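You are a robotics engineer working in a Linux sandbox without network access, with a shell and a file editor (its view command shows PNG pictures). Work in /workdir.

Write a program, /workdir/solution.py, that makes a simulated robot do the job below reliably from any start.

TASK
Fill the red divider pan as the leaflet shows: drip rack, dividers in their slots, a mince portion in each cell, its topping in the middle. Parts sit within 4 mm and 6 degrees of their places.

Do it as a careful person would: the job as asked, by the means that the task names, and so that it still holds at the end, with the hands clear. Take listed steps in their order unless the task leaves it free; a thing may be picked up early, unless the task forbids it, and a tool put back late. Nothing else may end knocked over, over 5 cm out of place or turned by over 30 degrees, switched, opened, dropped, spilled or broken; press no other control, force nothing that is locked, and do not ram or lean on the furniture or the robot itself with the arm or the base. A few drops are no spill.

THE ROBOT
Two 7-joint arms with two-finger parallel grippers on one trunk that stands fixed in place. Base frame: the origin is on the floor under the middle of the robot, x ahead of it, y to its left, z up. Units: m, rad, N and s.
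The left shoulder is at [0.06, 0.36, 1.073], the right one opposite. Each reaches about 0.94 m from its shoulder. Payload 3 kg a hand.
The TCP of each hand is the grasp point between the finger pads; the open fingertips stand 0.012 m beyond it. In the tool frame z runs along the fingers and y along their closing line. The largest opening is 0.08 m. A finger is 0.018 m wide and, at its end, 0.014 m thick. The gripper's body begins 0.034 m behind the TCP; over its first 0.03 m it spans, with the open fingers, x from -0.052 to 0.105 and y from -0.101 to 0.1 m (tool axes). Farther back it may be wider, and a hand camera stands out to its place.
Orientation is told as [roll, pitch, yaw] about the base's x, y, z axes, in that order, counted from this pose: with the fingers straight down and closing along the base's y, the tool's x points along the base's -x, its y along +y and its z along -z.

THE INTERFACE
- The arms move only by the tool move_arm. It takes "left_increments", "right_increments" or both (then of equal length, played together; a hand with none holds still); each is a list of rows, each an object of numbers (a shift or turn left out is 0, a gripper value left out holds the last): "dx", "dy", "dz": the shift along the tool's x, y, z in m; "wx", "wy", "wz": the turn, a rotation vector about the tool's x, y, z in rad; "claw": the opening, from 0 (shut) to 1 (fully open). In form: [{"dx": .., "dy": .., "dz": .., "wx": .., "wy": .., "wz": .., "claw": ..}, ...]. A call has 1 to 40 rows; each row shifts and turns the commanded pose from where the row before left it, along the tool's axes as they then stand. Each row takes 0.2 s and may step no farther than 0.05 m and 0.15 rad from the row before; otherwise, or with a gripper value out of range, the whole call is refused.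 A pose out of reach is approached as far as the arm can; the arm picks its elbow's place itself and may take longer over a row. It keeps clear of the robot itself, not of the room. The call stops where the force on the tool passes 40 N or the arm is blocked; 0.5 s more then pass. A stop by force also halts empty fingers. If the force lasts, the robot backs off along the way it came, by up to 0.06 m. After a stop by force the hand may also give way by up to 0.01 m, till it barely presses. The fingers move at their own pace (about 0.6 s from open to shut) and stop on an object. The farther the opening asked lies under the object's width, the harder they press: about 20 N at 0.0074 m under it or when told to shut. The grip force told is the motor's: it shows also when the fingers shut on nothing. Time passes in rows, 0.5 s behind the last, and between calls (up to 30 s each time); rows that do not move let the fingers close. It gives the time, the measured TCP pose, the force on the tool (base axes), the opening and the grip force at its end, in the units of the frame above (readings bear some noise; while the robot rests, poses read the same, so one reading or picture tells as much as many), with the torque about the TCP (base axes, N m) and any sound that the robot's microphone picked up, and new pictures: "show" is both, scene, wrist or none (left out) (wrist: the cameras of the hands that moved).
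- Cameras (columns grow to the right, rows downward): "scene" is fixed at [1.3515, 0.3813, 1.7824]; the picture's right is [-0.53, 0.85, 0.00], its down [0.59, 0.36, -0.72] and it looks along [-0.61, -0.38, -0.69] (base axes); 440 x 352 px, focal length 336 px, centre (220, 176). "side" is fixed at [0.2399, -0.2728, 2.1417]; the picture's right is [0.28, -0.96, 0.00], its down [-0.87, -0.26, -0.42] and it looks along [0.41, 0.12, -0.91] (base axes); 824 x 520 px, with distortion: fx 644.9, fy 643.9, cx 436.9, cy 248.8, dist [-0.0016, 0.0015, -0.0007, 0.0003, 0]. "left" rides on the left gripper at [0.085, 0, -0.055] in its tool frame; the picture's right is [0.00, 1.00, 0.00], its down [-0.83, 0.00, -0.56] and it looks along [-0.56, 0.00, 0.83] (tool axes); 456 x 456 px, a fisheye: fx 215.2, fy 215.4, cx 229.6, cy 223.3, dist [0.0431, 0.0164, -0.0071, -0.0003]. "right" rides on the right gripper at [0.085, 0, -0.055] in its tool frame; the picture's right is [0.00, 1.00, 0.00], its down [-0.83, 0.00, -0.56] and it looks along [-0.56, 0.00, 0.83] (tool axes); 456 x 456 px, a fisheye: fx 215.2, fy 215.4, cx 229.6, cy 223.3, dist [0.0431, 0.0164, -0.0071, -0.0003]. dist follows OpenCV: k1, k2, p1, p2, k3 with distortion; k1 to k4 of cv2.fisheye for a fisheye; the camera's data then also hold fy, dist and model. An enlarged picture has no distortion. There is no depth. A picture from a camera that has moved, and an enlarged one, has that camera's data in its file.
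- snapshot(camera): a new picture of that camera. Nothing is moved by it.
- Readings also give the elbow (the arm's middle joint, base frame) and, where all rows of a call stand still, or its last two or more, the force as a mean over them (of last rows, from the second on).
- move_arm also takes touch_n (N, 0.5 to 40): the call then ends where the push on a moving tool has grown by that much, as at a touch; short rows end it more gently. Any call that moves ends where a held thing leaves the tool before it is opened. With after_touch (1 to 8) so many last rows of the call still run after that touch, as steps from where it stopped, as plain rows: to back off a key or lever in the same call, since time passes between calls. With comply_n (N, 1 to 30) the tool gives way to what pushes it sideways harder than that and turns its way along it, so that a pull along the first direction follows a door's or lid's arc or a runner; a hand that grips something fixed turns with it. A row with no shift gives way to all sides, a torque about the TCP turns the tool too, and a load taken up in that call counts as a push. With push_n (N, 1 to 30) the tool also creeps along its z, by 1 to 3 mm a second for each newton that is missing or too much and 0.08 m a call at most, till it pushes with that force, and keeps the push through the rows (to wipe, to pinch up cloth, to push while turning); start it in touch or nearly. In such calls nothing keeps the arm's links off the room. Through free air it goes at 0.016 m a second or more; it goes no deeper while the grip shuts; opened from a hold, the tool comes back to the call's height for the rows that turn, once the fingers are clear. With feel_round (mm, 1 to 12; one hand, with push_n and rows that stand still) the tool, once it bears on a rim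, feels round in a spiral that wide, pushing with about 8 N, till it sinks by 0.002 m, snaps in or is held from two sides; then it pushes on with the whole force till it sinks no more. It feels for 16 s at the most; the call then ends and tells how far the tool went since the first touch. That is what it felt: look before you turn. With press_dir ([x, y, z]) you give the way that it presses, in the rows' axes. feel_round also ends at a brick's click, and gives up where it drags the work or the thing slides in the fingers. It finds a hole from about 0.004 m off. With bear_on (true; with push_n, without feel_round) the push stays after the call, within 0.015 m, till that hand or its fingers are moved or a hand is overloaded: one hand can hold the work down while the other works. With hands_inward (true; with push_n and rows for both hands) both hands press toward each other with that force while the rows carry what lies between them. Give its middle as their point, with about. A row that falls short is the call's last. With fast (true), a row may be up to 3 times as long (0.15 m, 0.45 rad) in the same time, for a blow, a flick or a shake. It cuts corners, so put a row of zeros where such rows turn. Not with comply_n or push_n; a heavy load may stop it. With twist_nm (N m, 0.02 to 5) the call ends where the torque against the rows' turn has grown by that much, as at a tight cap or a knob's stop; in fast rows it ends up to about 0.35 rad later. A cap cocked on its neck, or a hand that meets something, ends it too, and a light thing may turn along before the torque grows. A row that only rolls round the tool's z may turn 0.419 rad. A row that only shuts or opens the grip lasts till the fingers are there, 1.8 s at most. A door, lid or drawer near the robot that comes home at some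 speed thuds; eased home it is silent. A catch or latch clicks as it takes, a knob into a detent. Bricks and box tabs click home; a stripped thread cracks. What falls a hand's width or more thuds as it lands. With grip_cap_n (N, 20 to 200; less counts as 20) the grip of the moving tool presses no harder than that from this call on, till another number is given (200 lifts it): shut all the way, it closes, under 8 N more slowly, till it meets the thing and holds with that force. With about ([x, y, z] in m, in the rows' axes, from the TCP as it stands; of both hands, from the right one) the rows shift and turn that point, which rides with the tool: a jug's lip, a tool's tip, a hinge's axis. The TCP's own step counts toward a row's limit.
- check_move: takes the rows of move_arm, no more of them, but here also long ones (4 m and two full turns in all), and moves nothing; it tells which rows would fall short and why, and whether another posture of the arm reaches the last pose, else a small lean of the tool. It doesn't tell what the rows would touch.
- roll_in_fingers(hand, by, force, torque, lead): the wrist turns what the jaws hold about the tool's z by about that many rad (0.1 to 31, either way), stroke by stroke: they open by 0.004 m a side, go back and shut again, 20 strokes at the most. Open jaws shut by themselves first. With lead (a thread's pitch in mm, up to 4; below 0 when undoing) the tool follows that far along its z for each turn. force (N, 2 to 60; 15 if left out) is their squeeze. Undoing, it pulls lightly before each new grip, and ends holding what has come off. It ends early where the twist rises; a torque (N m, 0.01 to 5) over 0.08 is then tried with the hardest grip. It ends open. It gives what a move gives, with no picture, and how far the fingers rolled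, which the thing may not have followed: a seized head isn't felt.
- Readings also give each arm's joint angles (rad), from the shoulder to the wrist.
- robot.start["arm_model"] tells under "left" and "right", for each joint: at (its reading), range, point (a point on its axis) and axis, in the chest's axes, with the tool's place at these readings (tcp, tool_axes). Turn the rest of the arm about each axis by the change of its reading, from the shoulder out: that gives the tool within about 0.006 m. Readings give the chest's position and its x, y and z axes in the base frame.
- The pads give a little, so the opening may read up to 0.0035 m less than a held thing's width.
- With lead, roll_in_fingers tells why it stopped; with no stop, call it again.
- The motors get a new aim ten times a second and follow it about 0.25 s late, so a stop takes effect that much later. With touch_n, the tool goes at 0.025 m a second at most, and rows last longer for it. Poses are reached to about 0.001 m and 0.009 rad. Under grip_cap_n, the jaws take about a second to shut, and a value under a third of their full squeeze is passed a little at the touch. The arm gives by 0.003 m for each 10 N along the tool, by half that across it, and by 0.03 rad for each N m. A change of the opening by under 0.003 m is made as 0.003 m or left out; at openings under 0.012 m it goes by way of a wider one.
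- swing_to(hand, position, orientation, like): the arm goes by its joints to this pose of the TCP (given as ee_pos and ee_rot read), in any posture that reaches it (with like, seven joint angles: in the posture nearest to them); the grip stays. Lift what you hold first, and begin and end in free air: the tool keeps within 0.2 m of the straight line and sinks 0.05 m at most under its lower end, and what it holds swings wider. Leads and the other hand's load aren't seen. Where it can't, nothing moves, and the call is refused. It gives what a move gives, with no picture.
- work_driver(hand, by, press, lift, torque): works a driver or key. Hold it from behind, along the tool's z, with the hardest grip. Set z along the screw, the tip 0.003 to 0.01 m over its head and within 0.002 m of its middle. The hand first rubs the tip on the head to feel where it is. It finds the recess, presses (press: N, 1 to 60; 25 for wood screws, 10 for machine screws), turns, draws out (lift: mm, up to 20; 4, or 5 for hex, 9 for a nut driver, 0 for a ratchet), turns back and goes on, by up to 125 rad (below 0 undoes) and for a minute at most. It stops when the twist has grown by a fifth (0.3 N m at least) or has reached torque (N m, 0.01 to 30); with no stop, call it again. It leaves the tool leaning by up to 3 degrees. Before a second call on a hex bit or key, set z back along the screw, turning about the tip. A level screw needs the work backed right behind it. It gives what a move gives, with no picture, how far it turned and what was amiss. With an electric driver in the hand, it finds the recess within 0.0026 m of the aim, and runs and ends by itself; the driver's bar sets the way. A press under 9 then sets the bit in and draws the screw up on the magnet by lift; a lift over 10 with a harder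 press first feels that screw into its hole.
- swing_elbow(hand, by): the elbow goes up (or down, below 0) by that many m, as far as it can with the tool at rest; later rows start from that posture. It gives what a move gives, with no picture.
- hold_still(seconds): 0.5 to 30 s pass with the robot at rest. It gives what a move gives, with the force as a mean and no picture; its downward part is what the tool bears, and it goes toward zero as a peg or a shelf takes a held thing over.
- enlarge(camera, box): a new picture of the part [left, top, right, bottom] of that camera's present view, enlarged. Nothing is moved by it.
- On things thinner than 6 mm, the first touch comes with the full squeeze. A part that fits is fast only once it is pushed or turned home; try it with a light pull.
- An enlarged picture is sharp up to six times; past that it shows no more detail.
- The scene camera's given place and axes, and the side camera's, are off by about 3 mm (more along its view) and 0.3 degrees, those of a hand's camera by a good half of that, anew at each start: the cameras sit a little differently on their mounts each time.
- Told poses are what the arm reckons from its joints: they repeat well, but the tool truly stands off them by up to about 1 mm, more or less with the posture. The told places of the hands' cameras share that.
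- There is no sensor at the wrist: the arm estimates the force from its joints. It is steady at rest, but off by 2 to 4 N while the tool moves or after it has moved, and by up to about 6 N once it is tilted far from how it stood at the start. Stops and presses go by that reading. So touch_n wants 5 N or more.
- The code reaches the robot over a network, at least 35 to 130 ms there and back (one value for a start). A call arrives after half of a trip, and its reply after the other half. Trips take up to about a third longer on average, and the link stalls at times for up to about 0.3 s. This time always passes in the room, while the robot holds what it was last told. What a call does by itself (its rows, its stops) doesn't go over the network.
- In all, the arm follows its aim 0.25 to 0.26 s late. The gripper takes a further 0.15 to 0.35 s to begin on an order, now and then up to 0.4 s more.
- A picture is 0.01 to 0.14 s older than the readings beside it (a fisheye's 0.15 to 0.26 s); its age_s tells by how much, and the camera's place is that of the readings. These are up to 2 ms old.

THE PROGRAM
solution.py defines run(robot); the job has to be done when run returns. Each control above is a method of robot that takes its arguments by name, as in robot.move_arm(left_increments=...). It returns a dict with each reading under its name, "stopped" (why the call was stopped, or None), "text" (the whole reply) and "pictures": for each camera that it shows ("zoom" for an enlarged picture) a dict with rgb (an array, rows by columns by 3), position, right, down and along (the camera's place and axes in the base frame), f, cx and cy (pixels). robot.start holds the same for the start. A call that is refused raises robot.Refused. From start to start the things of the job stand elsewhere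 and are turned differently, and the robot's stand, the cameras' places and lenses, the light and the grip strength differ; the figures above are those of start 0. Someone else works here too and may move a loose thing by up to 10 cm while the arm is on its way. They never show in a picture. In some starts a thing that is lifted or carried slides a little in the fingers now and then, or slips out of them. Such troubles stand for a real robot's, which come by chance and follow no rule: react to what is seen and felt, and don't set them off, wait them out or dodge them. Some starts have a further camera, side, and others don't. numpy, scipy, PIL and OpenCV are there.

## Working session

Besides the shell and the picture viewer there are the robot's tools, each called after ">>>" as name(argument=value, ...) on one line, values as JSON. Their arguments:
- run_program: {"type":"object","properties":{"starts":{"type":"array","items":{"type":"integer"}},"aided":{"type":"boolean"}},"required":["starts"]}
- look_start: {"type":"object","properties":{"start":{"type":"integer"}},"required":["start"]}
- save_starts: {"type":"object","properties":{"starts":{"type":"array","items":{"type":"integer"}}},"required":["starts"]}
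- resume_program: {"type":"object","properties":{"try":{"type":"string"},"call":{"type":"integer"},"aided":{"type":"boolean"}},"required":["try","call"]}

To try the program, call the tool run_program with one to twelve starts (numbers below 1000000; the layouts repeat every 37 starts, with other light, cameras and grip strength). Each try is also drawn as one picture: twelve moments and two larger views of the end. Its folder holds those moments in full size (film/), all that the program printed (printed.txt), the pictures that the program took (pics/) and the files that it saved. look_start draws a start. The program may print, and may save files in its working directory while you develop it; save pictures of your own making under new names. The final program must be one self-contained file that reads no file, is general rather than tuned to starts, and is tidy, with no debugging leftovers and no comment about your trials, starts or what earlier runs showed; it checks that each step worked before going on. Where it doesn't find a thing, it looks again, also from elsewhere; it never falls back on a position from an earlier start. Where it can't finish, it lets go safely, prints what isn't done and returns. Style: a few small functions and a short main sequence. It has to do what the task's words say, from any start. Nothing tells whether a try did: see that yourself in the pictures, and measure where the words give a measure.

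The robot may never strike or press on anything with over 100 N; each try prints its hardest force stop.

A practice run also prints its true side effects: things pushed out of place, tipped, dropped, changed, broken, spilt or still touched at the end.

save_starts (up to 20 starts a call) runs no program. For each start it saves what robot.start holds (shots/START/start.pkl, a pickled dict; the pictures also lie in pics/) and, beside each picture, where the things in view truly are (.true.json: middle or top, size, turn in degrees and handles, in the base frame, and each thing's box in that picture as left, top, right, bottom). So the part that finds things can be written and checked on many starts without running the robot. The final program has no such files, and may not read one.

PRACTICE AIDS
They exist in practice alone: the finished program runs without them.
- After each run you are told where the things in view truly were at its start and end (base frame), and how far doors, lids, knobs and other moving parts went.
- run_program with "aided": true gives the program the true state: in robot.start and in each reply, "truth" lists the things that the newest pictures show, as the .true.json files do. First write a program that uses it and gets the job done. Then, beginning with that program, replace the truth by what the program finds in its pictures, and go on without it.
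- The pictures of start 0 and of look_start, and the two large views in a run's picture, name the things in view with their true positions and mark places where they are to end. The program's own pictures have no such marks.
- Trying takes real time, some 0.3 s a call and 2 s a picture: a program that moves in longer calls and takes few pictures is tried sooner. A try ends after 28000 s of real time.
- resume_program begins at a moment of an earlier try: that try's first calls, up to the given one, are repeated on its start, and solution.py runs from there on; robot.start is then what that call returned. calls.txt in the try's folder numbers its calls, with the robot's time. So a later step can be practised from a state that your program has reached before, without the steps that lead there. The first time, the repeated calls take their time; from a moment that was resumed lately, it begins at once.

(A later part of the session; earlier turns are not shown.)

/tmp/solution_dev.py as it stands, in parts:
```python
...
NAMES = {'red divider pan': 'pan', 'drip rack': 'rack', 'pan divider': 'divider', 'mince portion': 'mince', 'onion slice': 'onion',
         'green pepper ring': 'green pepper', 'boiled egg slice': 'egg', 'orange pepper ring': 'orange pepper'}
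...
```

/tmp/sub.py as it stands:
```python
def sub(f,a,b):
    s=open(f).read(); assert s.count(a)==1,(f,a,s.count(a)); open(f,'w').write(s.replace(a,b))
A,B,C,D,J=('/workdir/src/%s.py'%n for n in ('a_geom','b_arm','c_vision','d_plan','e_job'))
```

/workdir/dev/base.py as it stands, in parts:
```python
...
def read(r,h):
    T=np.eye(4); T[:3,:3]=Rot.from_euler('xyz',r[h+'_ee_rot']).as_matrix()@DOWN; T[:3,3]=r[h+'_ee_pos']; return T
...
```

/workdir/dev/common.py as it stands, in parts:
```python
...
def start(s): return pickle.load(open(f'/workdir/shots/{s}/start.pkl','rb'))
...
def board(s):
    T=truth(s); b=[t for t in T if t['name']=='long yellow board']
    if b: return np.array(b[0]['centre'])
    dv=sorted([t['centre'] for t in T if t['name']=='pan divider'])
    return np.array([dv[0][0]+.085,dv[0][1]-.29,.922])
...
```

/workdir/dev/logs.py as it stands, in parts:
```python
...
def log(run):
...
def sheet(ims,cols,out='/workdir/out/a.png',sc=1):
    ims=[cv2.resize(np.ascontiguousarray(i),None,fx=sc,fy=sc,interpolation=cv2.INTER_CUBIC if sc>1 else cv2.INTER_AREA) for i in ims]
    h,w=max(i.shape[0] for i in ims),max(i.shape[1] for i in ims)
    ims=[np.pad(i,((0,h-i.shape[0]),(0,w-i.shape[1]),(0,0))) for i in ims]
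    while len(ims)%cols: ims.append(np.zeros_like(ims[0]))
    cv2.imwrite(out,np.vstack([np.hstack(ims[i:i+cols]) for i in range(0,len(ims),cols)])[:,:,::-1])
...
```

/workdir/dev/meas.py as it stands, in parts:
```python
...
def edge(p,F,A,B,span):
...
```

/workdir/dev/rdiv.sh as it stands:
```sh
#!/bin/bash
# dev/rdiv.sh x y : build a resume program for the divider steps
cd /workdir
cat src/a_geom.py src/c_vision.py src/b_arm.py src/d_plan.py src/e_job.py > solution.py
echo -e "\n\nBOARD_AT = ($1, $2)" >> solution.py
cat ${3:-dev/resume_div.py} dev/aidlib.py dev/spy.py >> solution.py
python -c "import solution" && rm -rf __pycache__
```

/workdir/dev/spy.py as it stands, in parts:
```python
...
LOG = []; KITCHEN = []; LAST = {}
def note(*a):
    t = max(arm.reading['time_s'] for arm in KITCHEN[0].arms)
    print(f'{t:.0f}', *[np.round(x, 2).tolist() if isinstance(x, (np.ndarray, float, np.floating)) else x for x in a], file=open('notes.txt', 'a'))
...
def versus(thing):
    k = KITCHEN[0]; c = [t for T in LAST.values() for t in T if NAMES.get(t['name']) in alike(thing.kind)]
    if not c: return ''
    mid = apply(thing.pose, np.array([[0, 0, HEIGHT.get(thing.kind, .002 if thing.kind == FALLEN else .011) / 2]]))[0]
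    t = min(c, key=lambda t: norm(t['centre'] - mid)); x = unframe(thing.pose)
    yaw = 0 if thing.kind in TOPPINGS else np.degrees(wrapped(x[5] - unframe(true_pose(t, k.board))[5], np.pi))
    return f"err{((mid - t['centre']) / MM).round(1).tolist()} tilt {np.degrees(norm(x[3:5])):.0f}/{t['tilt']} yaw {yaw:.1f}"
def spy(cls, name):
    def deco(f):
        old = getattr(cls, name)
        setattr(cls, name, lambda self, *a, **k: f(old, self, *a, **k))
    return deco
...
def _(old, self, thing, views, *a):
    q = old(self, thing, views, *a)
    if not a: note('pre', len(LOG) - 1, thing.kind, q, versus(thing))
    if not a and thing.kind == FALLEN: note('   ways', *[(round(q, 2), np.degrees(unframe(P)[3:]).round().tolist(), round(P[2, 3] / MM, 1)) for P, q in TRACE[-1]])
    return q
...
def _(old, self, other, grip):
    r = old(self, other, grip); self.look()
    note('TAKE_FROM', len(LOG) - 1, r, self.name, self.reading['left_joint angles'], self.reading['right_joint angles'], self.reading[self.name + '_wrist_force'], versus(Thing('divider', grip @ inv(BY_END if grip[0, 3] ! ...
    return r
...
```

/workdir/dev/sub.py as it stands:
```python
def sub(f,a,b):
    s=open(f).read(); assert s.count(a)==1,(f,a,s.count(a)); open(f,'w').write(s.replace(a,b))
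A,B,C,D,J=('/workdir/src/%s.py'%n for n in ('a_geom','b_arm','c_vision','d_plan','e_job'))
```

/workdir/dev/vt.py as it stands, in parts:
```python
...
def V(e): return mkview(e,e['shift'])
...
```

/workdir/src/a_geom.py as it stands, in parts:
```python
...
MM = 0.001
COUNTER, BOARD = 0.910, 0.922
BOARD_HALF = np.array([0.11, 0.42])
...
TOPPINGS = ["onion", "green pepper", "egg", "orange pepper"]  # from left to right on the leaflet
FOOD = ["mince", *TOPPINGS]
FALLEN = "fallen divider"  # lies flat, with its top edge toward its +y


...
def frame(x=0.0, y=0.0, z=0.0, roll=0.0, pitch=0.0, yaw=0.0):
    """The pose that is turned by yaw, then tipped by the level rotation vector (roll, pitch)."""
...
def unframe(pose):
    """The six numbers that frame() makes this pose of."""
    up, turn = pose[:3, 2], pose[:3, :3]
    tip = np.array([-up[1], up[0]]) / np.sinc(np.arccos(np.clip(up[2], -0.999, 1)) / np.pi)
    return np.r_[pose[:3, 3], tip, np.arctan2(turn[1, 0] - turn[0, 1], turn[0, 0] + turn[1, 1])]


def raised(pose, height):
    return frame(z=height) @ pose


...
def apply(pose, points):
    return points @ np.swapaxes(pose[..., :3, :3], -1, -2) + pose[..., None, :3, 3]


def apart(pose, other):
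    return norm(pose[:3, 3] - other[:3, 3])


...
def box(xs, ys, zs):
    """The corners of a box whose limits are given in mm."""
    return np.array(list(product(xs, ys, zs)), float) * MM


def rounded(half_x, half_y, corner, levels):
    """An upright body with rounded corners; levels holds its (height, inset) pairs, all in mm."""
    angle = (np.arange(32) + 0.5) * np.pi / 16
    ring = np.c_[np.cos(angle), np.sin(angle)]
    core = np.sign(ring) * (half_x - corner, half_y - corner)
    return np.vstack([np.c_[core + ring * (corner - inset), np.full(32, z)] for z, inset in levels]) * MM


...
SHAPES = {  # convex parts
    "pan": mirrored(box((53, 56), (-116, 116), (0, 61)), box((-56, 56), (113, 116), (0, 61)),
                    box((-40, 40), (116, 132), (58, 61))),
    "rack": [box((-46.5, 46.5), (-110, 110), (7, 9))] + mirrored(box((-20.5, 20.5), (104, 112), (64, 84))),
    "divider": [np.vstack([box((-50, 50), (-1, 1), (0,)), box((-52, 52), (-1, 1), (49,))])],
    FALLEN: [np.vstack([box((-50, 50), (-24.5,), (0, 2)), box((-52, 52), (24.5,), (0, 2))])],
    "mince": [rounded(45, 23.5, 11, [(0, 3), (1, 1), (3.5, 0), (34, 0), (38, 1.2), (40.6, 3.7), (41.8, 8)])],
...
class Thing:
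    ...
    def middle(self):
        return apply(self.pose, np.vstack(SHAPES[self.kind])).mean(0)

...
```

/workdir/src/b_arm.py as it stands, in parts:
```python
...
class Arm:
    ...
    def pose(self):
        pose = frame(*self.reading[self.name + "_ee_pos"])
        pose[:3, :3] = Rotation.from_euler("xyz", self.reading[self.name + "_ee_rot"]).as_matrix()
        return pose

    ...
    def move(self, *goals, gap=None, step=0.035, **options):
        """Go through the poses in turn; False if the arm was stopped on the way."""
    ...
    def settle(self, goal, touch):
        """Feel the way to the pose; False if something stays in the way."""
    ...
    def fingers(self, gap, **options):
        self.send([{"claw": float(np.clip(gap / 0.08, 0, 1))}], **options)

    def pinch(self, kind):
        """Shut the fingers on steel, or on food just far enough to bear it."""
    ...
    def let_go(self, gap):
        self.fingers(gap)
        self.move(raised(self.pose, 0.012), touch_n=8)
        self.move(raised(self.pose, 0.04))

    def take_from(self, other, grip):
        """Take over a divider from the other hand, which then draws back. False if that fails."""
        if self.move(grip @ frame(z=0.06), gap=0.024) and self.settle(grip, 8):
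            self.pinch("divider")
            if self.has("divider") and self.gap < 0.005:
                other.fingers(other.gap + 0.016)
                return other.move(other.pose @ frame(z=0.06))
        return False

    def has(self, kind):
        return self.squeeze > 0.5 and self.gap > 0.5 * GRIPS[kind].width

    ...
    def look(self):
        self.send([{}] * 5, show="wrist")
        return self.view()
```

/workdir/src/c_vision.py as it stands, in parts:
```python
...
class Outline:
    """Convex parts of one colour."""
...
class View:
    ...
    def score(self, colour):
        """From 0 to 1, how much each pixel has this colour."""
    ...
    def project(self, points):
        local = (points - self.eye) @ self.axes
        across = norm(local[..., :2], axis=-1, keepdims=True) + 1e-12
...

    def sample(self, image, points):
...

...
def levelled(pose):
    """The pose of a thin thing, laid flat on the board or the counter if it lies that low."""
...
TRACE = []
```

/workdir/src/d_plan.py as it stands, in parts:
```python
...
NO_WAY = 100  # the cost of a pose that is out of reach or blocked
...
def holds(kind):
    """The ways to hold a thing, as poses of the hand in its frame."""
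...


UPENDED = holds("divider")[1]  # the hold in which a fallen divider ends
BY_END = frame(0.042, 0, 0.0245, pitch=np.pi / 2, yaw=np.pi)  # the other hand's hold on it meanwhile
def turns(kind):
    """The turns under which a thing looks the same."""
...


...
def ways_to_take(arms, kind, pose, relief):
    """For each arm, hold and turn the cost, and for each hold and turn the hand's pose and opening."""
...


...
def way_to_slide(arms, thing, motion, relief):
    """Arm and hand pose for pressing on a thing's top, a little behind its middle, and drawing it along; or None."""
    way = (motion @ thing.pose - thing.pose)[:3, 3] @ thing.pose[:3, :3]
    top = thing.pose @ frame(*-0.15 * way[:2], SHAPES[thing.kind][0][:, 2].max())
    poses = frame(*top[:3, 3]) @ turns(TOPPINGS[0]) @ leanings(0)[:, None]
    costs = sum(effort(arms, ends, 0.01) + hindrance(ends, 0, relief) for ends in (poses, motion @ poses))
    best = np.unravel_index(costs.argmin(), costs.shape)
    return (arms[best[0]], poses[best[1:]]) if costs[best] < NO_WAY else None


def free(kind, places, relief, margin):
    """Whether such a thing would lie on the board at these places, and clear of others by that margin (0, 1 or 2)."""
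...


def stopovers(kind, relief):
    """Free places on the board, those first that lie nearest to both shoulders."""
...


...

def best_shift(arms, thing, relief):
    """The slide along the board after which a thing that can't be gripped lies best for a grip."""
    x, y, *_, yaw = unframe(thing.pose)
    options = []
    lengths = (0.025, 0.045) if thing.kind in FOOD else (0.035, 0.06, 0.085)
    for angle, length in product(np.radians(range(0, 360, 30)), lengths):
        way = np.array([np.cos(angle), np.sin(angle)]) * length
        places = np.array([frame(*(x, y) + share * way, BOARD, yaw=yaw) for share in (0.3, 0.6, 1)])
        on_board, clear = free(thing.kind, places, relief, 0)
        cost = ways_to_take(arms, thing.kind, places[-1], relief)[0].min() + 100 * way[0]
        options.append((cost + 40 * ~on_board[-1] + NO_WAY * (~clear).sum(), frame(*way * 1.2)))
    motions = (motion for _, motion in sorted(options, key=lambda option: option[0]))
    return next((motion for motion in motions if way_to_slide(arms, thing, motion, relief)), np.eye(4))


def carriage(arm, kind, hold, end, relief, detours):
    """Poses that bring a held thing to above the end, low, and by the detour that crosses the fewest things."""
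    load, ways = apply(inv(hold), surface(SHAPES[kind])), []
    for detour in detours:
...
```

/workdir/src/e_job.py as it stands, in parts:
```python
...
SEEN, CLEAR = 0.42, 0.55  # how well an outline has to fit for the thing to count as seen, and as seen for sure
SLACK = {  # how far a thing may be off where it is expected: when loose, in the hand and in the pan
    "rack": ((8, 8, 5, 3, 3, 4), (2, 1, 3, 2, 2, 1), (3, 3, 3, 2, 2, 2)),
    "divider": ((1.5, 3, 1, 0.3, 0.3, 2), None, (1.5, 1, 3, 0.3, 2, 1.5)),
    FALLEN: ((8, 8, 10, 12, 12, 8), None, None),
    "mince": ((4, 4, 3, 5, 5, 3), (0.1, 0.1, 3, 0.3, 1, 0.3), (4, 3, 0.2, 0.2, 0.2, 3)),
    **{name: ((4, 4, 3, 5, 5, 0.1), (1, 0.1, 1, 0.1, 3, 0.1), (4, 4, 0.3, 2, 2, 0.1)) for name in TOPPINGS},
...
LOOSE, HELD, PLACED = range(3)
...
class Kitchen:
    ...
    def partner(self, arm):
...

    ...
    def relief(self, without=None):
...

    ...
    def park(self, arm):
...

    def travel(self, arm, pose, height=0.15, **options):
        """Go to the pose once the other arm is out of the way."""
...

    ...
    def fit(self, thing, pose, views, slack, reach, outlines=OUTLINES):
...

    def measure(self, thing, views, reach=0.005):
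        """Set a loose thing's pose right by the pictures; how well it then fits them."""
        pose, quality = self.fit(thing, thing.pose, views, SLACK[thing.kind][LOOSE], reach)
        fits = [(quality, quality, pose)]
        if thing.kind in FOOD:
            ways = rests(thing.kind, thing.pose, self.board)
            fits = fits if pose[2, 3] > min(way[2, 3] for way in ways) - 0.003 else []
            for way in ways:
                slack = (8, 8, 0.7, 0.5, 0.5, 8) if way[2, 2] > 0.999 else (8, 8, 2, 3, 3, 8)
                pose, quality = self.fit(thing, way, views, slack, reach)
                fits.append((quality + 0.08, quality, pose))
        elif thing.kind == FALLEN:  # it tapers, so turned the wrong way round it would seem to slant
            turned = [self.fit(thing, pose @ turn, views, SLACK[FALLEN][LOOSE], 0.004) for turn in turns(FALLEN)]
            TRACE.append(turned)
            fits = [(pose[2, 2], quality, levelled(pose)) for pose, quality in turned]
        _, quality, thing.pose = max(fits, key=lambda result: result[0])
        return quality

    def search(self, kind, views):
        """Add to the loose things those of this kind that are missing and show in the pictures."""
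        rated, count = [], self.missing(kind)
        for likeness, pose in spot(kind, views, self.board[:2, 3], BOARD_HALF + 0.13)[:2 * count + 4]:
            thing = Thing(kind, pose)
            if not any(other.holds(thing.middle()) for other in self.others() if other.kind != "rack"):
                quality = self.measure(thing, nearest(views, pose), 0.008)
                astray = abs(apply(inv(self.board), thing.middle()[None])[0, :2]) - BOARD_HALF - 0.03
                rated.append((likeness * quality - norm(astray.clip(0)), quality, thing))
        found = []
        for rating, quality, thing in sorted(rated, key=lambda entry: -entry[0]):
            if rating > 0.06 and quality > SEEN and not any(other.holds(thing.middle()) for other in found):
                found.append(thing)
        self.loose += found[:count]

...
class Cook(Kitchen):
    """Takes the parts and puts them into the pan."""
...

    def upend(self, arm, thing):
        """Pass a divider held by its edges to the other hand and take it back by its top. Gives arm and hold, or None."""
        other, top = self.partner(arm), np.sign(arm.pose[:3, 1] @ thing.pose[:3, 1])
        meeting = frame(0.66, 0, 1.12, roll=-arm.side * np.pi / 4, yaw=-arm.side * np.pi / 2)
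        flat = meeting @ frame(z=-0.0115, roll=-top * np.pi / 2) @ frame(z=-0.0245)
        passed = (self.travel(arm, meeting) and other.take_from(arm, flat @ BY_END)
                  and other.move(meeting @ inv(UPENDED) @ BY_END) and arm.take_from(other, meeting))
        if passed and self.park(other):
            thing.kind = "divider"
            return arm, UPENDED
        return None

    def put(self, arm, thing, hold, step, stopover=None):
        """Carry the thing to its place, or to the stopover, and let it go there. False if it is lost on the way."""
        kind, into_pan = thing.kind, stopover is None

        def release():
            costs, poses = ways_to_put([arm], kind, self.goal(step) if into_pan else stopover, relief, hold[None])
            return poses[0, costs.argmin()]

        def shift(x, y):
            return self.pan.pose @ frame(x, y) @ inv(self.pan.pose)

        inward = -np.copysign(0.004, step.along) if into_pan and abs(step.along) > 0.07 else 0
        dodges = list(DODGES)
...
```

View /workdir/out/a.png

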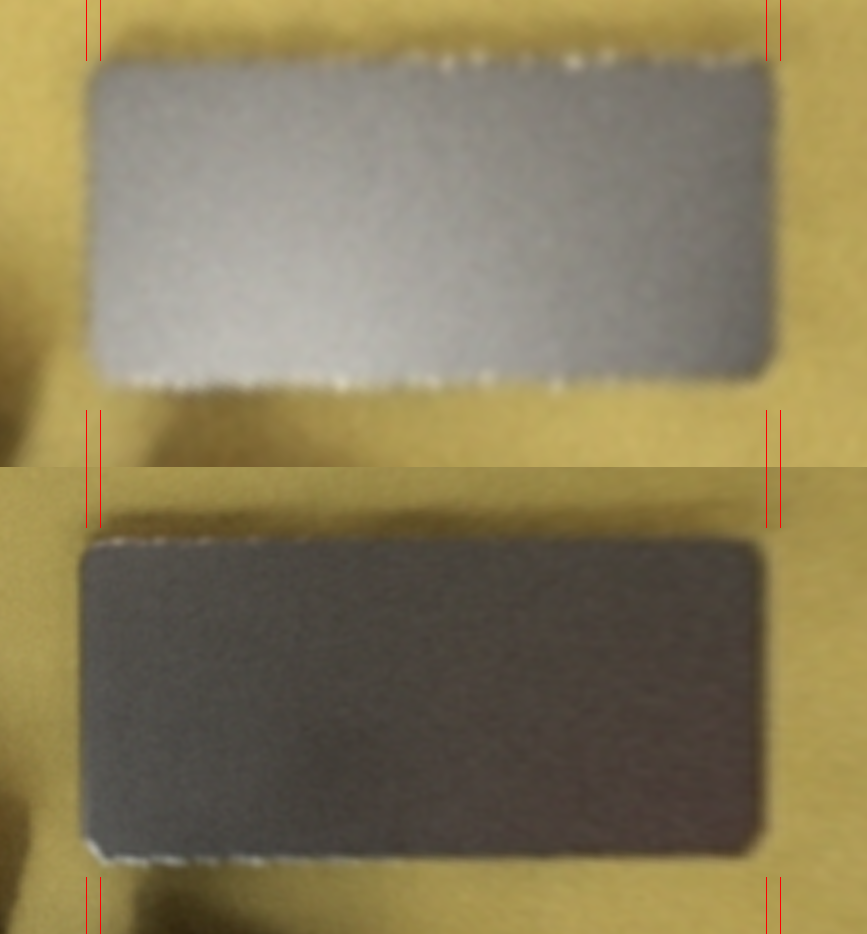

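```bash
cd /workdir; cat > /tmp/a.py <<'E'
exec(open('dev/vt.py').read())
L=log('026_start67'); ims=[]
O=[Outline('steel',rounded(52,24.5,4,[(0,0),(2,0)]))]
for k in (16,17,18):
    e=L[k]; v=V(e); t=[t for t in e['truth'] if NAMES.get(t['name'])=='divider' and t['tilt']>45][0]
    P=frame(*t['centre'],yaw=np.radians(t['yaw']))@frame(z=-.001)
    P,q=fit(O,P,[v],(8,8,10,12,12,8),.005); print(q,unframe(P)[:3]*1000,np.degrees(unframe(P)[3:]))
    for sy in (1,-1):
        for sx in (-1,1):
            d=np.arange(0,3.1,.5); pts=np.c_[sx*(52-d),sy*(24.5-d),d*0+1]*MM
            print(sy,sx,v.sample(v.score('steel'),apply(P,pts)[None])[0].round(2), v.sample(v.tones[...,2].copy(),apply(P,pts)[None])[0].round(2))
            xs=(sx*49+np.arange(-7,7,.05))*MM; ys=(sy*21.5+np.arange(7,-7,-.05))*MM
            g=np.stack(np.broadcast_arrays(xs[None],ys[:,None],0.001),-1)
            im=cv2.remap(e['pic']['rgb'],v.project(apply(P,g.reshape(-1,3)).reshape(g.shape)),None,cv2.INTER_CUBIC)
            cv2.line(im,(140+sx*60,0),(140+sx*60,280),(255,0,0),1); cv2.line(im,(0,140-sy*60),(280,140-sy*60),(255,0,0),1); ims.append(im)
sheet(ims,4)
E
python /tmp/a.py
```

```text
0.9235475511495181 [731.84 247.85 925.55] [ -0.93   9.92 -60.58]
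1 -1 [0.   0.   0.04 0.25 0.76 1.   1.  ] [0.03 0.07 0.11 0.16 0.25 0.32 0.38]
1 1 [0.02 0.12 0.52 0.96 1.   1.   1.  ] [0.06 0.13 0.2  0.28 0.34 0.38 0.41]
-1 -1 [0.   0.01 0.06 0.55 0.88 1.   1.  ] [0.05 0.08 0.14 0.21 0.28 0.34 0.4 ]
-1 1 [0.   0.01 0.21 0.58 0.95 1.   1.  ] [0.06 0.1  0.15 0.21 0.28 0.36 0.41]
0.9331766713540997 [750.43 278.08 921.47] [  0.81  -1.85 -62.18]
1 -1 [0.   0.16 0.41 0.78 1.   1.   1.  ] [0.08 0.13 0.19 0.26 0.33 0.4  0.45]
1 1 [0.   0.   0.08 0.44 0.78 0.97 1.  ] [0.03 0.07 0.12 0.19 0.26 0.34 0.4 ]
-1 -1 [0.04 0.21 0.56 0.96 1.   1.   1.  ] [0.1  0.15 0.22 0.3  0.36 0.43 0.47]
-1 1 [0.   0.04 0.19 0.44 0.8  0.97 1.  ] [0.07 0.11 0.15 0.19 0.25 0.32 0.39]
0.9345765106838109 [748.98 277.72 921.39] [  0.93  -0.12 -62.5 ]
1 -1 [0.   0.   0.22 0.98 1.   1.   1.  ] [0.01 0.05 0.15 0.29 0.42 0.49 0.51]
1 1 [0.   0.01 0.13 0.48 0.83 0.99 1.  ] [0.04 0.08 0.13 0.2  0.27 0.33 0.39]
-1 -1 [0.   0.   0.24 0.93 1.   1.   1.  ] [0.07 0.09 0.16 0.33 0.46 0.52 0.52]
-1 1 [0.   0.04 0.19 0.47 0.8  0.97 1.  ] [0.09 0.12 0.15 0.2  0.26 0.33 0.39]
```

View /workdir/out/a.png

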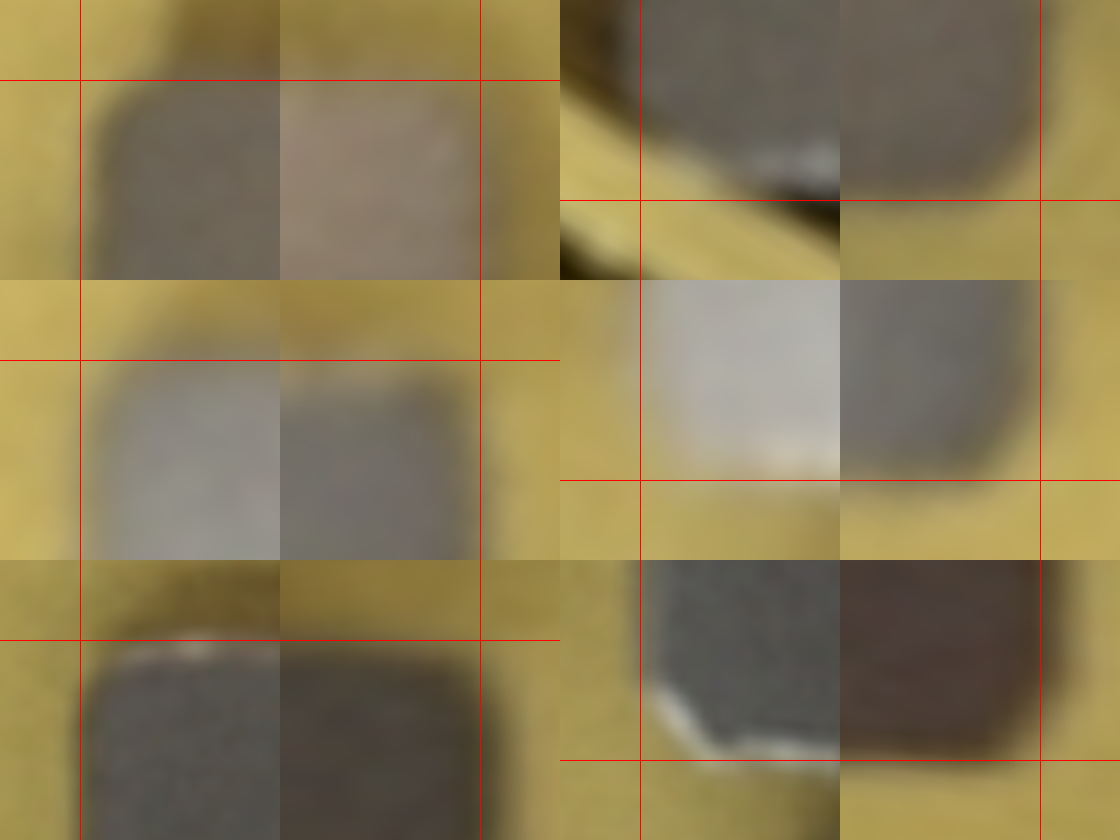

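```bash
cd /workdir; python - <<'E'
exec(open('dev/sub.py').read())
sub(A,'FALLEN = "fallen divider"  # lies flat, with its top edge toward its +y\n','FALLEN = "fallen divider"\n')
sub(A,'FALLEN: [np.vstack([box((-50, 50), (-24.5,), (0, 2)), box((-52, 52), (24.5,), (0, 2))])],','FALLEN: [rounded(52, 24.5, 4, [(0, 0), (2, 0)])],')
sub(J,'''        elif thing.kind == FALLEN:  # it tapers, so turned the wrong way round it would seem to slant
            turned = [self.fit(thing, pose @ turn, views, SLACK[FALLEN][LOOSE], 0.004) for turn in turns(FALLEN)]
            TRACE.append(turned)
            fits = [(pose[2, 2], quality, levelled(pose)) for pose, quality in turned]
''','')
sub(J,'''        fits = [(quality, quality, pose)]
''','''        fits = [(quality, quality, levelled(pose) if thing.kind == FALLEN else pose)]
''')
sub(J,'''            if rating > 0.06 and quality > SEEN and not any(other.holds(thing.middle()) for other in found):
''','''            sure = rating > 0.38 if kind == FALLEN else rating > 0.06 and quality > SEEN
            if sure and not any(other.holds(thing.middle()) for other in found):
''')
s=open(J).read(); i=s.index('    def upend('); j=s.index('    def put(')
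s=s[:i]+'''    def upend(self, arm, thing):
        """Pass a divider that is held by its edges to the other hand, and take it back by its faces.

        Gives the arm and its hold; if it goes wrong, None, and the divider is laid down again.
        """
        other, quarter = self.partner(arm), -arm.side * np.pi / 2
        meeting = frame(0.66, 0, 1.12, roll=quarter / 2, yaw=quarter)
        crosswise = meeting @ frame(z=-0.0115, roll=quarter) @ frame(z=-0.0245)
        if (self.travel(arm, meeting) and other.take_from(arm, crosswise @ BY_END)
                and other.move(meeting @ inv(UPENDED) @ BY_END) and arm.take_from(other, meeting) and self.park(other)):
            thing.kind = "divider"
            return arm, UPENDED
        for holder in self.arms:
            if holder.has("divider"):
                self.set_down(holder, stopovers(FALLEN, self.relief(thing))[0])
        return None

    def set_down(self, arm, place):
        """Lower whatever the hand holds till it touches, and let it go."""
        self.travel(arm, raised(place, 0.13), 0.2)
        arm.settle(raised(place, 0.012), 6)
        arm.let_go(0.08)

'''+s[j:]; open(J,'w').write(s)
s=open(B).read(); i=s.index('    def take_from('); j=s.index('    def has(')
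s=s[:i]+'''    def take_from(self, other, grip):
        """Take over a divider from the other hand; the one that ends empty draws back. False if that is this one."""
        if self.move(grip @ frame(z=0.06), gap=0.024) and self.settle(grip, 8):
            self.pinch("divider")
        empty = other if self.has("divider") and self.gap < 0.005 else self
        empty.fingers(empty.gap + 0.02)
        empty.move(empty.pose @ frame(z=0.06))
        return empty is other

'''+s[j:]; open(B,'w').write(s)
S='dev/spy.py'
s=open(S).read(); s=''.join(l for l in s.splitlines(True) if "note('   ways'" not in l); open(S,'w').write(s)
sub(S,"r = old(self, other, grip); self.look()\n    note('TAKE_FROM', len(LOG) - 1, r, self.name, self.reading['left_joint angles'], self.reading['right_joint angles'], self.reading[self.name + '_wrist_force'], versus(Thing('divider', grip @ inv(BY_END if grip[0, 3] != 0.66 else UPENDED))))","r = old(self, other, grip); note('TAKE_FROM', r, self.name)")
E
cat > dev/dropper.py <<'E'


# practice only: open the fingers part way along some carries, to rehearse the recoveries
DROP_RNG = []; DROPPED = []
plain_carriage = carriage
def carriage(arm, kind, hold, end, relief, detours):
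    poses = plain_carriage(arm, kind, hold, end, relief, detours)
    if not DROP_RNG: DROP_RNG.append(np.random.default_rng(int(arm.robot.start['left_ee_pos'][0] * 1e4) + int(arm.robot.start['right_ee_pos'][0] * 1e6)))
    rng = DROP_RNG[0]; group = 'top' if kind in TOPPINGS else kind
    if apart(arm.pose, end) > 0.09 and DROPPED.count(group) < DROP_MAX.get(group, 0) and rng.random() < DROP_P[group]:
        DROPPED.append(group); n = 1 + int(rng.random() ** 1.3 * len(poses))
        if arm.move(*poses[:n]):
            gap = arm.gap; note('DROPPING', kind, n, len(poses), (apply(inv(relief.board), (arm.pose @ inv(hold))[None, :3, 3])[0] / MM).round())
            arm.fingers(gap + 0.006); arm.fingers(max(gap - 0.003, 0))
            return [arm.pose]
    return poses
E
cat > dev/build.sh <<'E'
#!/bin/bash
cd /workdir
S="src/a_geom.py src/c_vision.py src/b_arm.py src/d_plan.py src/e_job.py"
if [ "$1" = dev ]; then cat $S dev/aidlib.py dev/spy.py > solution.py
elif [ "$1" = drop ]; then cat $S dev/aidlib.py dev/spy.py dev/dropper.py > solution.py; echo "$2" >> solution.py
else cat $S | grep -v TRACE > solution.py; fi
python -c "import solution" && rm -rf __pycache__
E
dev/rdiv.sh 0.66 0.084
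```

```text
(no output)
```

>>> resume_program(try="023_start69", call=75, aided=true)

```text
start 69: the program ran to its end; ended at 762 s after 155 calls; force stops 0; side effects: lp divider0 on the floor; picture: runs/027_start69/film.png
truly, at the start (base frame, m): red divider pan middle [0.736, 0.054, 0.953], turned -100.0 degrees; drip rack middle [0.71, 0.386, 0.964], turned -89.0 degrees; pan divider middle [0.617, 0.44, 0.946], turned -89.0 degrees; pan divider middle [0.619, 0.305, 0.946], turned -89.0 degrees; pan divider middle [0.575, 0.374, 0.946], turned -89.0 degrees; mince portion middle [0.563, 0.08, 0.943], turned -154.0 degrees; onion slice middle [0.571, -0.25, 0.927], turned 99.0 degrees; mince portion middle [0.793, -0.162, 0.94], turned 86.0 degrees; green pepper ring middle [0.595, -0.032, 0.927], turned -29.0 degrees; mince portion middle [0.719, -0.228, 0.943], turned -88.0 degrees; boiled egg slice middle [0.607, -0.316, 0.927], turned 96.0 degrees; mince portion middle [0.72, -0.304, 0.943], turned -90.0 degrees; orange pepper ring middle [0.543, -0.155, 0.922], turned -84.0 degrees; long yellow board middle [0.664, 0.085, 0.922], turned -89.0 degrees
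truly, at the end (base frame, m): red divider pan middle [0.734, 0.053, 0.953], turned -100.0 degrees; drip rack middle [0.733, 0.053, 0.968], turned -100.0 degrees; pan divider middle [0.143, 0.241, 0.026], turned -108.0 degrees; pan divider middle [0.745, 0.106, 0.959], turned -10.0 degrees; pan divider middle [0.735, 0.053, 0.959], turned -10.0 degrees; mince portion middle [0.563, 0.08, 0.943], turned -154.0 degrees; onion slice middle [0.571, -0.25, 0.927], turned 99.0 degrees; mince portion middle [0.793, -0.162, 0.94], turned 86.0 degrees; green pepper ring middle [0.595, -0.032, 0.927], turned -29.0 degrees; mince portion middle [0.719, -0.228, 0.943], turned -88.0 degrees; boiled egg slice middle [0.607, -0.316, 0.927], turned 96.0 degrees; mince portion middle [0.72, -0.304, 0.943], turned -90.0 degrees; orange pepper ring middle [0.543, -0.155, 0.922], turned -84.0 degrees; trivet middle [0.625, -0.53, 0.919], turned -85.0 degrees
```

```bash
cd /workdir; d=$(ls -d runs/* | tail -1); echo $d; cut -c1-260 $d/notes.txt | tail -30; tail -5 $d/printed.txt; dev/rdiv.sh 0.754 0.114
```

```text
runs/027_start69
492 SURVEY 36 missing ['divider', 'divider', 'divider']
492    orange pepper err[0.4, 1.0, -4.9] tilt 32/21 yaw 0.0
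492    onion err[-4.0, -0.6, 0.4] tilt 0/0 yaw 0.0
516 BAD 37 divider -54 0.24 unseen true [1.0, 54.7, 0.0] 0 0
534 SURVEY 41 missing ['divider', 'divider', 'divider']
534    orange pepper err[0.8, 1.1, -4.3] tilt 31/21 yaw 0.0
534    onion err[-3.5, -0.8, 1.1] tilt 13/0 yaw 0.0
550 BAD 42 divider -54 0.19 unseen true [1.0, 54.7, 0.0] 0 0
568 SURVEY 46 missing ['divider', 'divider', 'divider']
568    orange pepper err[1.1, 0.6, -4.0] tilt 33/21 yaw 0.0
586 BAD 47 divider -54 0.23 unseen true [1.0, 54.7, 0.0] 0 0
604 SURVEY 51 missing ['divider', 'divider', 'divider']
604    orange pepper err[0.6, 1.0, -4.2] tilt 32/21 yaw 0.0
604    onion err[-3.3, -1.0, -0.1] tilt 13/0 yaw 0.0
625 BAD 52 divider -54 0.21 unseen true [1.0, 54.7, 0.0] 0 0
629 HOP True left [-1.3, -0.161, 1.243, 2.005, -0.066, 0.969, -2.351]
633 HOP True left [-1.571, -0.3, 1.81, 1.813, 0.033, 1.108, -2.08]
649 SURVEY 56 missing ['divider', 'divider', 'divider']
649    orange pepper err[0.7, 1.4, -3.7] tilt 32/21 yaw 0.0
649    onion err[-4.4, -1.4, 0.7] tilt 0/0 yaw 0.0
670 BAD 57 divider -54 0.25 unseen true [1.0, 54.7, 0.0] 0 0
687 SURVEY 61 missing ['divider', 'divider', 'divider']
687    orange pepper err[1.2, 0.7, -4.2] tilt 33/21 yaw 0.0
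710 BAD 62 divider -54 0.26 unseen true [1.0, 54.7, 0.0] 0 0
729 SURVEY 66 missing ['divider', 'divider', 'divider']
729    orange pepper err[0.5, 0.7, -4.3] tilt 32/21 yaw 0.0
729    onion err[-3.8, -0.8, 0.3] tilt 0/0 yaw 0.0
748 BAD 67 divider -54 0.22 unseen true [1.0, 54.7, 0.0] 0 0
748 FILL -0.05 False
762 cpu 233.92 224
```

>>> resume_program(try="023_start63", call=60, aided=true)

```text
start 63: the program ran to its end; ended at 835 s after 199 calls; force stops 0; side effects: lp divider1 on the floor; picture: runs/028_start63/film.png
truly, at the start (base frame, m): red divider pan middle [0.776, 0.139, 0.953], turned -90.0 degrees; drip rack middle [0.802, 0.414, 0.964], turned -90.0 degrees; pan divider middle [0.71, 0.469, 0.946], turned -90.0 degrees; pan divider middle [0.71, 0.334, 0.946], turned -90.0 degrees; pan divider middle [0.667, 0.404, 0.946], turned -90.0 degrees; mince portion middle [0.801, -0.048, 0.943], turned -88.0 degrees; onion slice middle [0.666, -0.21, 0.927], turned 114.0 degrees; mince portion middle [0.801, -0.124, 0.943], turned -93.0 degrees; green pepper ring middle [0.671, 0.031, 0.927], turned -161.0 degrees; mince portion middle [0.801, -0.2, 0.943], turned -89.0 degrees; boiled egg slice middle [0.657, -0.098, 0.927], turned -145.0 degrees; mince portion middle [0.743, -0.317, 0.941], turned 49.0 degrees; orange pepper ring middle [0.644, 0.14, 0.927], turned -48.0 degrees; long yellow board middle [0.751, 0.114, 0.922], turned -90.0 degrees
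truly, at the end (base frame, m): red divider pan middle [0.778, 0.138, 0.953], turned -90.0 degrees; drip rack middle [0.777, 0.138, 0.968], turned 90.0 degrees; pan divider middle [0.779, 0.138, 0.959], turned 0.0 degrees; pan divider middle [0.333, 0.319, 0.001], turned 62.0 degrees; pan divider middle [0.779, 0.193, 0.959], turned 0.0 degrees; mince portion middle [0.801, -0.048, 0.943], turned -88.0 degrees; onion slice middle [0.666, -0.21, 0.927], turned 114.0 degrees; mince portion middle [0.801, -0.124, 0.943], turned -93.0 degrees; green pepper ring middle [0.671, 0.031, 0.927], turned -161.0 degrees; mince portion middle [0.801, -0.2, 0.943], turned -89.0 degrees; boiled egg slice middle [0.657, -0.098, 0.927], turned -145.0 degrees; mince portion middle [0.743, -0.317, 0.941], turned 49.0 degrees; orange pepper ring middle [0.644, 0.14, 0.927], turned -48.0 degrees
```

```bash
cd /workdir; d=$(ls -d runs/* | tail -1); echo $d; cut -c1-260 $d/notes.txt | tail -42; tail -5 $d/printed.txt
```

```text
runs/028_start63
294    fallen divider err[0.8, 0.4, -0.9] tilt 2/90 yaw -0.9
314 pre 16 divider 0.65 err[-2.9, 1.1, 0.7] tilt 0/6 yaw -0.3
318 pinch left 1.9 29.1 lean [0.0, -0.0, -90.0]
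326 held 17 None [0.0, 0.0, 0.0] [0.0, 0.0, 0.0] err[-0.9, 0.2, 0.2] tilt 0/0 yaw -0.4
326 pan True 0.73 [-0.82, -0.63] err[0.7, -0.8, 0.0] tilt 0/0 yaw 0.2
333 STOP  the force on the tool changed by  [776.8, 192.5, 983.3] 1.9 29.4
345 PUT 18 divider 54 0.93 [1.3, 0.3, -0.2] [0.0, -1.0, 0.0] true [1.0, -0.5, 0.0] 0 0
345 FILL 0.05 True
352 pre 19 divider 0.74 err[-0.2, 1.1, 0.6] tilt 0/0 yaw 0.2
355 pinch left 1.9 28.9 lean [0.0, 0.0, -90.0]
363 held 20 None [-0.0, 0.0, 0.0] [0.0, 0.0, 0.0] err[-1.5, 0.3, -1.1] tilt 0/0 yaw -0.1
363 pan True 0.76 [-0.63, -0.36] err[0.7, -0.8, 0.0] tilt 0/0 yaw -0.4
382 PUT 21 divider 0 0.93 [-0.5, -0.1, -0.8] [0.0, 0.0, 0.0] true [1.0, 0.0, 0.0] 0 0
382 FILL 0.0 True
394 pre 22 fallen divider 0.94 err[0.5, 0.0, 0.2] tilt 1/90 yaw -0.6
394 SLIDE fallen divider [-102.0, 0.0]
448 SURVEY 27 missing ['divider', 'divider', 'divider']
464 BAD 28 divider -54 0.23 unseen true [1.0, 54.5, 0.0] 0 0
490 SURVEY 32 missing ['divider', 'divider', 'divider']
490    egg err[-1.9, 2.9, 1.2] tilt 0/0 yaw 0.0
506 BAD 33 divider -54 0.22 unseen true [1.0, 54.5, 0.0] 0 0
530 SURVEY 37 missing ['divider', 'divider', 'divider']
546 BAD 38 divider -54 0.2 unseen true [1.0, 54.5, 0.0] 0 0
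572 SURVEY 42 missing ['divider', 'divider', 'divider']
589 BAD 43 divider -54 0.24 unseen true [1.0, 54.5, 0.0] 0 0
615 SURVEY 47 missing ['divider', 'divider', 'divider']
629 BAD 48 divider -54 0.2 unseen true [1.0, 54.5, 0.0] 0 0
653 SURVEY 52 missing []
653    divider err[-67.2, 278.3, -12.6] tilt 0/0 yaw 89.8
664 pre 53 divider 0.39 err[-65.7, 278.3, -12.4] tilt 0/0 yaw -89.7
688 SURVEY 57 missing ['divider', 'divider', 'divider']
702 BAD 58 divider -54 0.22 unseen true [1.0, 54.5, 0.0] 0 0
728 SURVEY 62 missing ['divider', 'divider', 'divider']
728    egg err[-2.2, 3.2, 1.1] tilt 0/0 yaw 0.0
728    onion err[-2.4, 2.0, 0.1] tilt 14/0 yaw 0.0
742 BAD 63 divider -54 0.22 unseen true [1.0, 54.5, 0.0] 0 0
773 SURVEY 67 missing ['divider', 'divider', 'divider']
787 BAD 68 divider -54 0.19 unseen true [1.0, 54.5, 0.0] 0 0
813 SURVEY 72 missing ['divider', 'divider', 'divider']
828 BAD 73 divider -54 0.18 unseen true [1.0, 54.5, 0.0] 0 0
828 FILL -0.05 False
835 cpu 152.78 227
```

```bash
cd /workdir; python - <<'E'
exec(open('dev/sub.py').read())
s=open(D).read(); i=s.index('def best_shift('); j=s.index('def carriage(')
s=s[:i]+'''def best_shift(arms, thing, relief):
    """The slide after which a thing that can't be gripped lies best for a grip; never toward the counter's edge."""
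    x, y, z, *_, yaw = unframe(thing.pose)
    lengths = (0.025, 0.045) if thing.kind in FOOD else (0.04, 0.065, 0.09, 0.115)
    options = []
    for angle, length in product(np.radians(range(0, 360, 30)), lengths):
        way, motion = np.array([np.cos(angle), np.sin(angle)]) * length, frame(yaw=angle) @ frame(1.2 * length)
        stages = ((0.3, max(z + 0.003, BOARD)), (0.6, max(z + 0.003, BOARD)), (1, BOARD))
        places = np.array([frame(*(x, y) + share * way, level, yaw=yaw) for share, level in stages])
        on_board, clear = free(thing.kind, places, relief, 0)
        if way[0] > -MM or x + 1.2 * way[0] > relief.board[0, 3] - BOARD_HALF[0] + 0.025:
            cost = ways_to_take(arms, thing.kind, places[-1], relief)[0].min() + 100 * (way[0] + length / 2)
            options.append((cost + 40 * ~on_board[-1] + NO_WAY * (~clear).sum(), frame(*way * 1.2)))
    motions = (motion for _, motion in sorted(options, key=lambda option: option[0]))
    return next((motion for motion in motions if way_to_slide(arms, thing, motion, relief)), np.eye(4))


'''+s[j:]
s=s.replace("way, motion = np.array([np.cos(angle), np.sin(angle)]) * length, frame(yaw=angle) @ frame(1.2 * length)","way = np.array([np.cos(angle), np.sin(angle)]) * length")
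s=s.replace("100 * (way[0] + length / 2)","100 * way[0]")
s=s.replace("top = thing.pose @ frame(*-0.15 * way[:2], SHAPES","top = thing.pose @ frame(*np.clip(-0.15 * way[:2], -0.008, 0.008), SHAPES")
open(D,'w').write(s)
E
cat > /tmp/a.py <<'E'
exec(open('dev/vt.py').read())
class R: start=None
for r,k in (('026_start67',16),('027_start69',None),('028_start63',22)):
    L=log(r); k=k or [i for i,e in enumerate(L) if e['label']=='fetch'][0]; e=L[k]
    c=Cook(R); c.board=e['board']; c.loose=[Thing(*x) for x in e['things']]; th=[t for t in c.loose if t.kind==FALLEN][0]
    t0=time.time(); m=best_shift(c.arms,th,c.relief(th)); print(r,unframe(inv(c.board)@th.pose)*[1000,1000,1000,57,57,57],m[:2,3]*1000,time.time()-t0)
E
python /tmp/a.py; dev/rdiv.sh 0.66 0.084
```

```text
026_start67 [  8.39 228.6    4.73  -4.5    9.15 118.19] [24.   41.57] 0.6457211971282959
027_start69 [-74.33 260.74  10.93   0.28  -1.96 -72.75] [119.51 -69.  ] 0.26935529708862305
028_start63 [-63.79 209.66  11.13   0.37   2.12  81.64] [119.51  69.  ] 0.2631556987762451
```

>>> resume_program(try="023_start69", call=75, aided=true)

```text
start 69: the program ran to its end; ended at 459 s after 98 calls; force stops 0; side effects: none; picture: runs/029_start69/film.png
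truly, at the start (base frame, m): red divider pan middle [0.736, 0.054, 0.953], turned -100.0 degrees; drip rack middle [0.71, 0.386, 0.964], turned -89.0 degrees; pan divider middle [0.617, 0.44, 0.946], turned -89.0 degrees; pan divider middle [0.619, 0.305, 0.946], turned -89.0 degrees; pan divider middle [0.575, 0.374, 0.946], turned -89.0 degrees; mince portion middle [0.563, 0.08, 0.943], turned -154.0 degrees; onion slice middle [0.571, -0.25, 0.927], turned 99.0 degrees; mince portion middle [0.793, -0.162, 0.94], turned 86.0 degrees; green pepper ring middle [0.595, -0.032, 0.927], turned -29.0 degrees; mince portion middle [0.719, -0.228, 0.943], turned -88.0 degrees; boiled egg slice middle [0.607, -0.316, 0.927], turned 96.0 degrees; mince portion middle [0.72, -0.304, 0.943], turned -90.0 degrees; orange pepper ring middle [0.543, -0.155, 0.922], turned -84.0 degrees; long yellow board middle [0.664, 0.085, 0.922], turned -89.0 degrees
truly, at the end (base frame, m): red divider pan middle [0.732, 0.054, 0.953], turned -101.0 degrees; drip rack middle [0.731, 0.053, 0.968], turned -101.0 degrees; pan divider middle [0.723, 0.0, 0.959], turned 169.0 degrees; pan divider middle [0.743, 0.107, 0.959], turned -11.0 degrees; pan divider middle [0.733, 0.053, 0.959], turned -11.0 degrees; mince portion middle [0.563, 0.08, 0.943], turned -154.0 degrees; onion slice middle [0.571, -0.25, 0.927], turned 99.0 degrees; mince portion middle [0.793, -0.162, 0.94], turned 86.0 degrees; green pepper ring middle [0.595, -0.032, 0.927], turned -29.0 degrees; mince portion middle [0.719, -0.228, 0.943], turned -88.0 degrees; boiled egg slice middle [0.607, -0.316, 0.927], turned 96.0 degrees; mince portion middle [0.72, -0.304, 0.943], turned -90.0 degrees; orange pepper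 ring middle [0.543, -0.155, 0.922], turned -84.0 degrees; trivet middle [0.625, -0.53, 0.919], turned -85.0 degrees
```

```bash
cd /workdir; d=$(ls -d runs/* | tail -1); echo $d; cut -c1-260 $d/notes.txt | sed -n '/FILL 0.0 /,$p' | head -40; tail -5 $d/printed.txt
```

```text
runs/029_start69
286 FILL 0.0 True
301 pre 16 fallen divider 0.85 err[0.2, 0.7, 0.5] tilt 3/90 yaw -0.9
301 SLIDE fallen divider [119.51, -69.0]
339 pre 18 fallen divider 0.95 err[-1.6, 1.2, 0.0] tilt 0/90 yaw 0.1
339 SLIDE fallen divider [0.0, -78.0]
367 pre 20 fallen divider 0.93 err[-1.2, 0.6, 0.0] tilt 0/90 yaw 0.6
367 SLIDE fallen divider [24.0, 41.57]
393 pre 22 fallen divider 0.9 err[0.1, 0.4, 0.0] tilt 0/90 yaw -0.7
398 STOP  the force on the tool changed by  [701.1, 264.6, 934.6] 64.7 0.1
399 pinch left 47.7 43.3 lean [0.0, 0.0, -79.0]
412 pinch right 2.0 43.4 lean [45.0, 0.0, 0.0]
414 TAKE_FROM True right
423 pinch left 1.6 42.7 lean [-45.0, 0.0, -90.0]
425 TAKE_FROM True left
437 held 23 None [0.0, 0.0, -0.0] [-0.0, 0.0, 0.0] err[2.4, -1.1, 1.3] tilt 0/179 yaw -0.3
437 pan True 0.77 [-1.25, -1.19] err[-0.5, -0.2, 0.0] tilt 0/0 yaw -0.4
452 PUT 24 divider -54 0.93 [0.3, 0.3, -0.7] [-0.0, 0.0, 0.0] true [1.5, -0.2, 0.0] 180 0
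452 FILL -0.05 True
459 cpu 52.27 234
```

```bash
cd /workdir; awk '$2>385 && $2<396' runs/029_start69/calls.txt; cat > solution.py <<'E'
import numpy as np, cv2
def run(robot):
    r=robot.snapshot(camera='left'); cv2.imwrite('full.png', r['pictures']['left']['rgb'][:,:,::-1])
    r=robot.enlarge(camera='left', box=[130,130,330,330]); cv2.imwrite('z0.png', r['pictures']['zoom']['rgb'][:,:,::-1])
    r=robot.enlarge(camera='left', box=[150,60,310,220]); cv2.imwrite('z1.png', r['pictures']['zoom']['rgb'][:,:,::-1])
E
```

```text
140 386.5 s move_arm
141 391.2 s move_arm
142 392.7 s move_arm
143 393.8 s move_arm
144 395.1 s move_arm
```

>>> resume_program(try="029_start69", call=142, aided=true)

```text
start 69: the program ran to its end; ended at 393 s after 3 calls; force stops 0; side effects: none; picture: runs/030_start69/film.png
truly, at the start (base frame, m): red divider pan middle [0.736, 0.054, 0.953], turned -100.0 degrees; drip rack middle [0.71, 0.386, 0.964], turned -89.0 degrees; pan divider middle [0.617, 0.44, 0.946], turned -89.0 degrees; pan divider middle [0.619, 0.305, 0.946], turned -89.0 degrees; pan divider middle [0.575, 0.374, 0.946], turned -89.0 degrees; mince portion middle [0.563, 0.08, 0.943], turned -154.0 degrees; onion slice middle [0.571, -0.25, 0.927], turned 99.0 degrees; mince portion middle [0.793, -0.162, 0.94], turned 86.0 degrees; green pepper ring middle [0.595, -0.032, 0.927], turned -29.0 degrees; mince portion middle [0.719, -0.228, 0.943], turned -88.0 degrees; boiled egg slice middle [0.607, -0.316, 0.927], turned 96.0 degrees; mince portion middle [0.72, -0.304, 0.943], turned -90.0 degrees; orange pepper ring middle [0.543, -0.155, 0.922], turned -84.0 degrees; long yellow board middle [0.664, 0.085, 0.922], turned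 -89.0 degrees
truly, at the end (base frame, m): red divider pan middle [0.734, 0.053, 0.953], turned -100.0 degrees; drip rack middle [0.733, 0.053, 0.968], turned -100.0 degrees; pan divider middle [0.701, 0.264, 0.923], turned -78.0 degrees; pan divider middle [0.745, 0.106, 0.959], turned -10.0 degrees; pan divider middle [0.735, 0.052, 0.959], turned -10.0 degrees; mince portion middle [0.563, 0.08, 0.943], turned -154.0 degrees; onion slice middle [0.571, -0.25, 0.927], turned 99.0 degrees; mince portion middle [0.793, -0.162, 0.94], turned 86.0 degrees; green pepper ring middle [0.595, -0.032, 0.927], turned -29.0 degrees; mince portion middle [0.719, -0.228, 0.943], turned -88.0 degrees; boiled egg slice middle [0.607, -0.316, 0.927], turned 96.0 degrees; mince portion middle [0.72, -0.304, 0.943], turned -90.0 degrees; orange pepper ring middle [0.543, -0.155, 0.922], turned -84.0 degrees; long yellow board middle [0.664, 0.085, 0.922], turned -89.0 degrees; white pot middle [0.914, 0.403, 0.955], turned -90.0 degrees; bamboo lid middle [0.918, 0.403, 1.014], turned -85.0 degrees
```

```bash
cd /workdir; d=$(ls -d runs/* | tail -1); python -c "
import cv2,numpy as np
a=[cv2.imread('$d/'+n+'.png') for n in ('full','z0','z1')]; print([x.shape for x in a])
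cv2.imwrite('out/a.png',np.hstack([cv2.resize(x,(600,600),interpolation=cv2.INTER_CUBIC) for x in a]))"
```

```text
[(456, 456, 3), (456, 456, 3), (456, 456, 3)]
```

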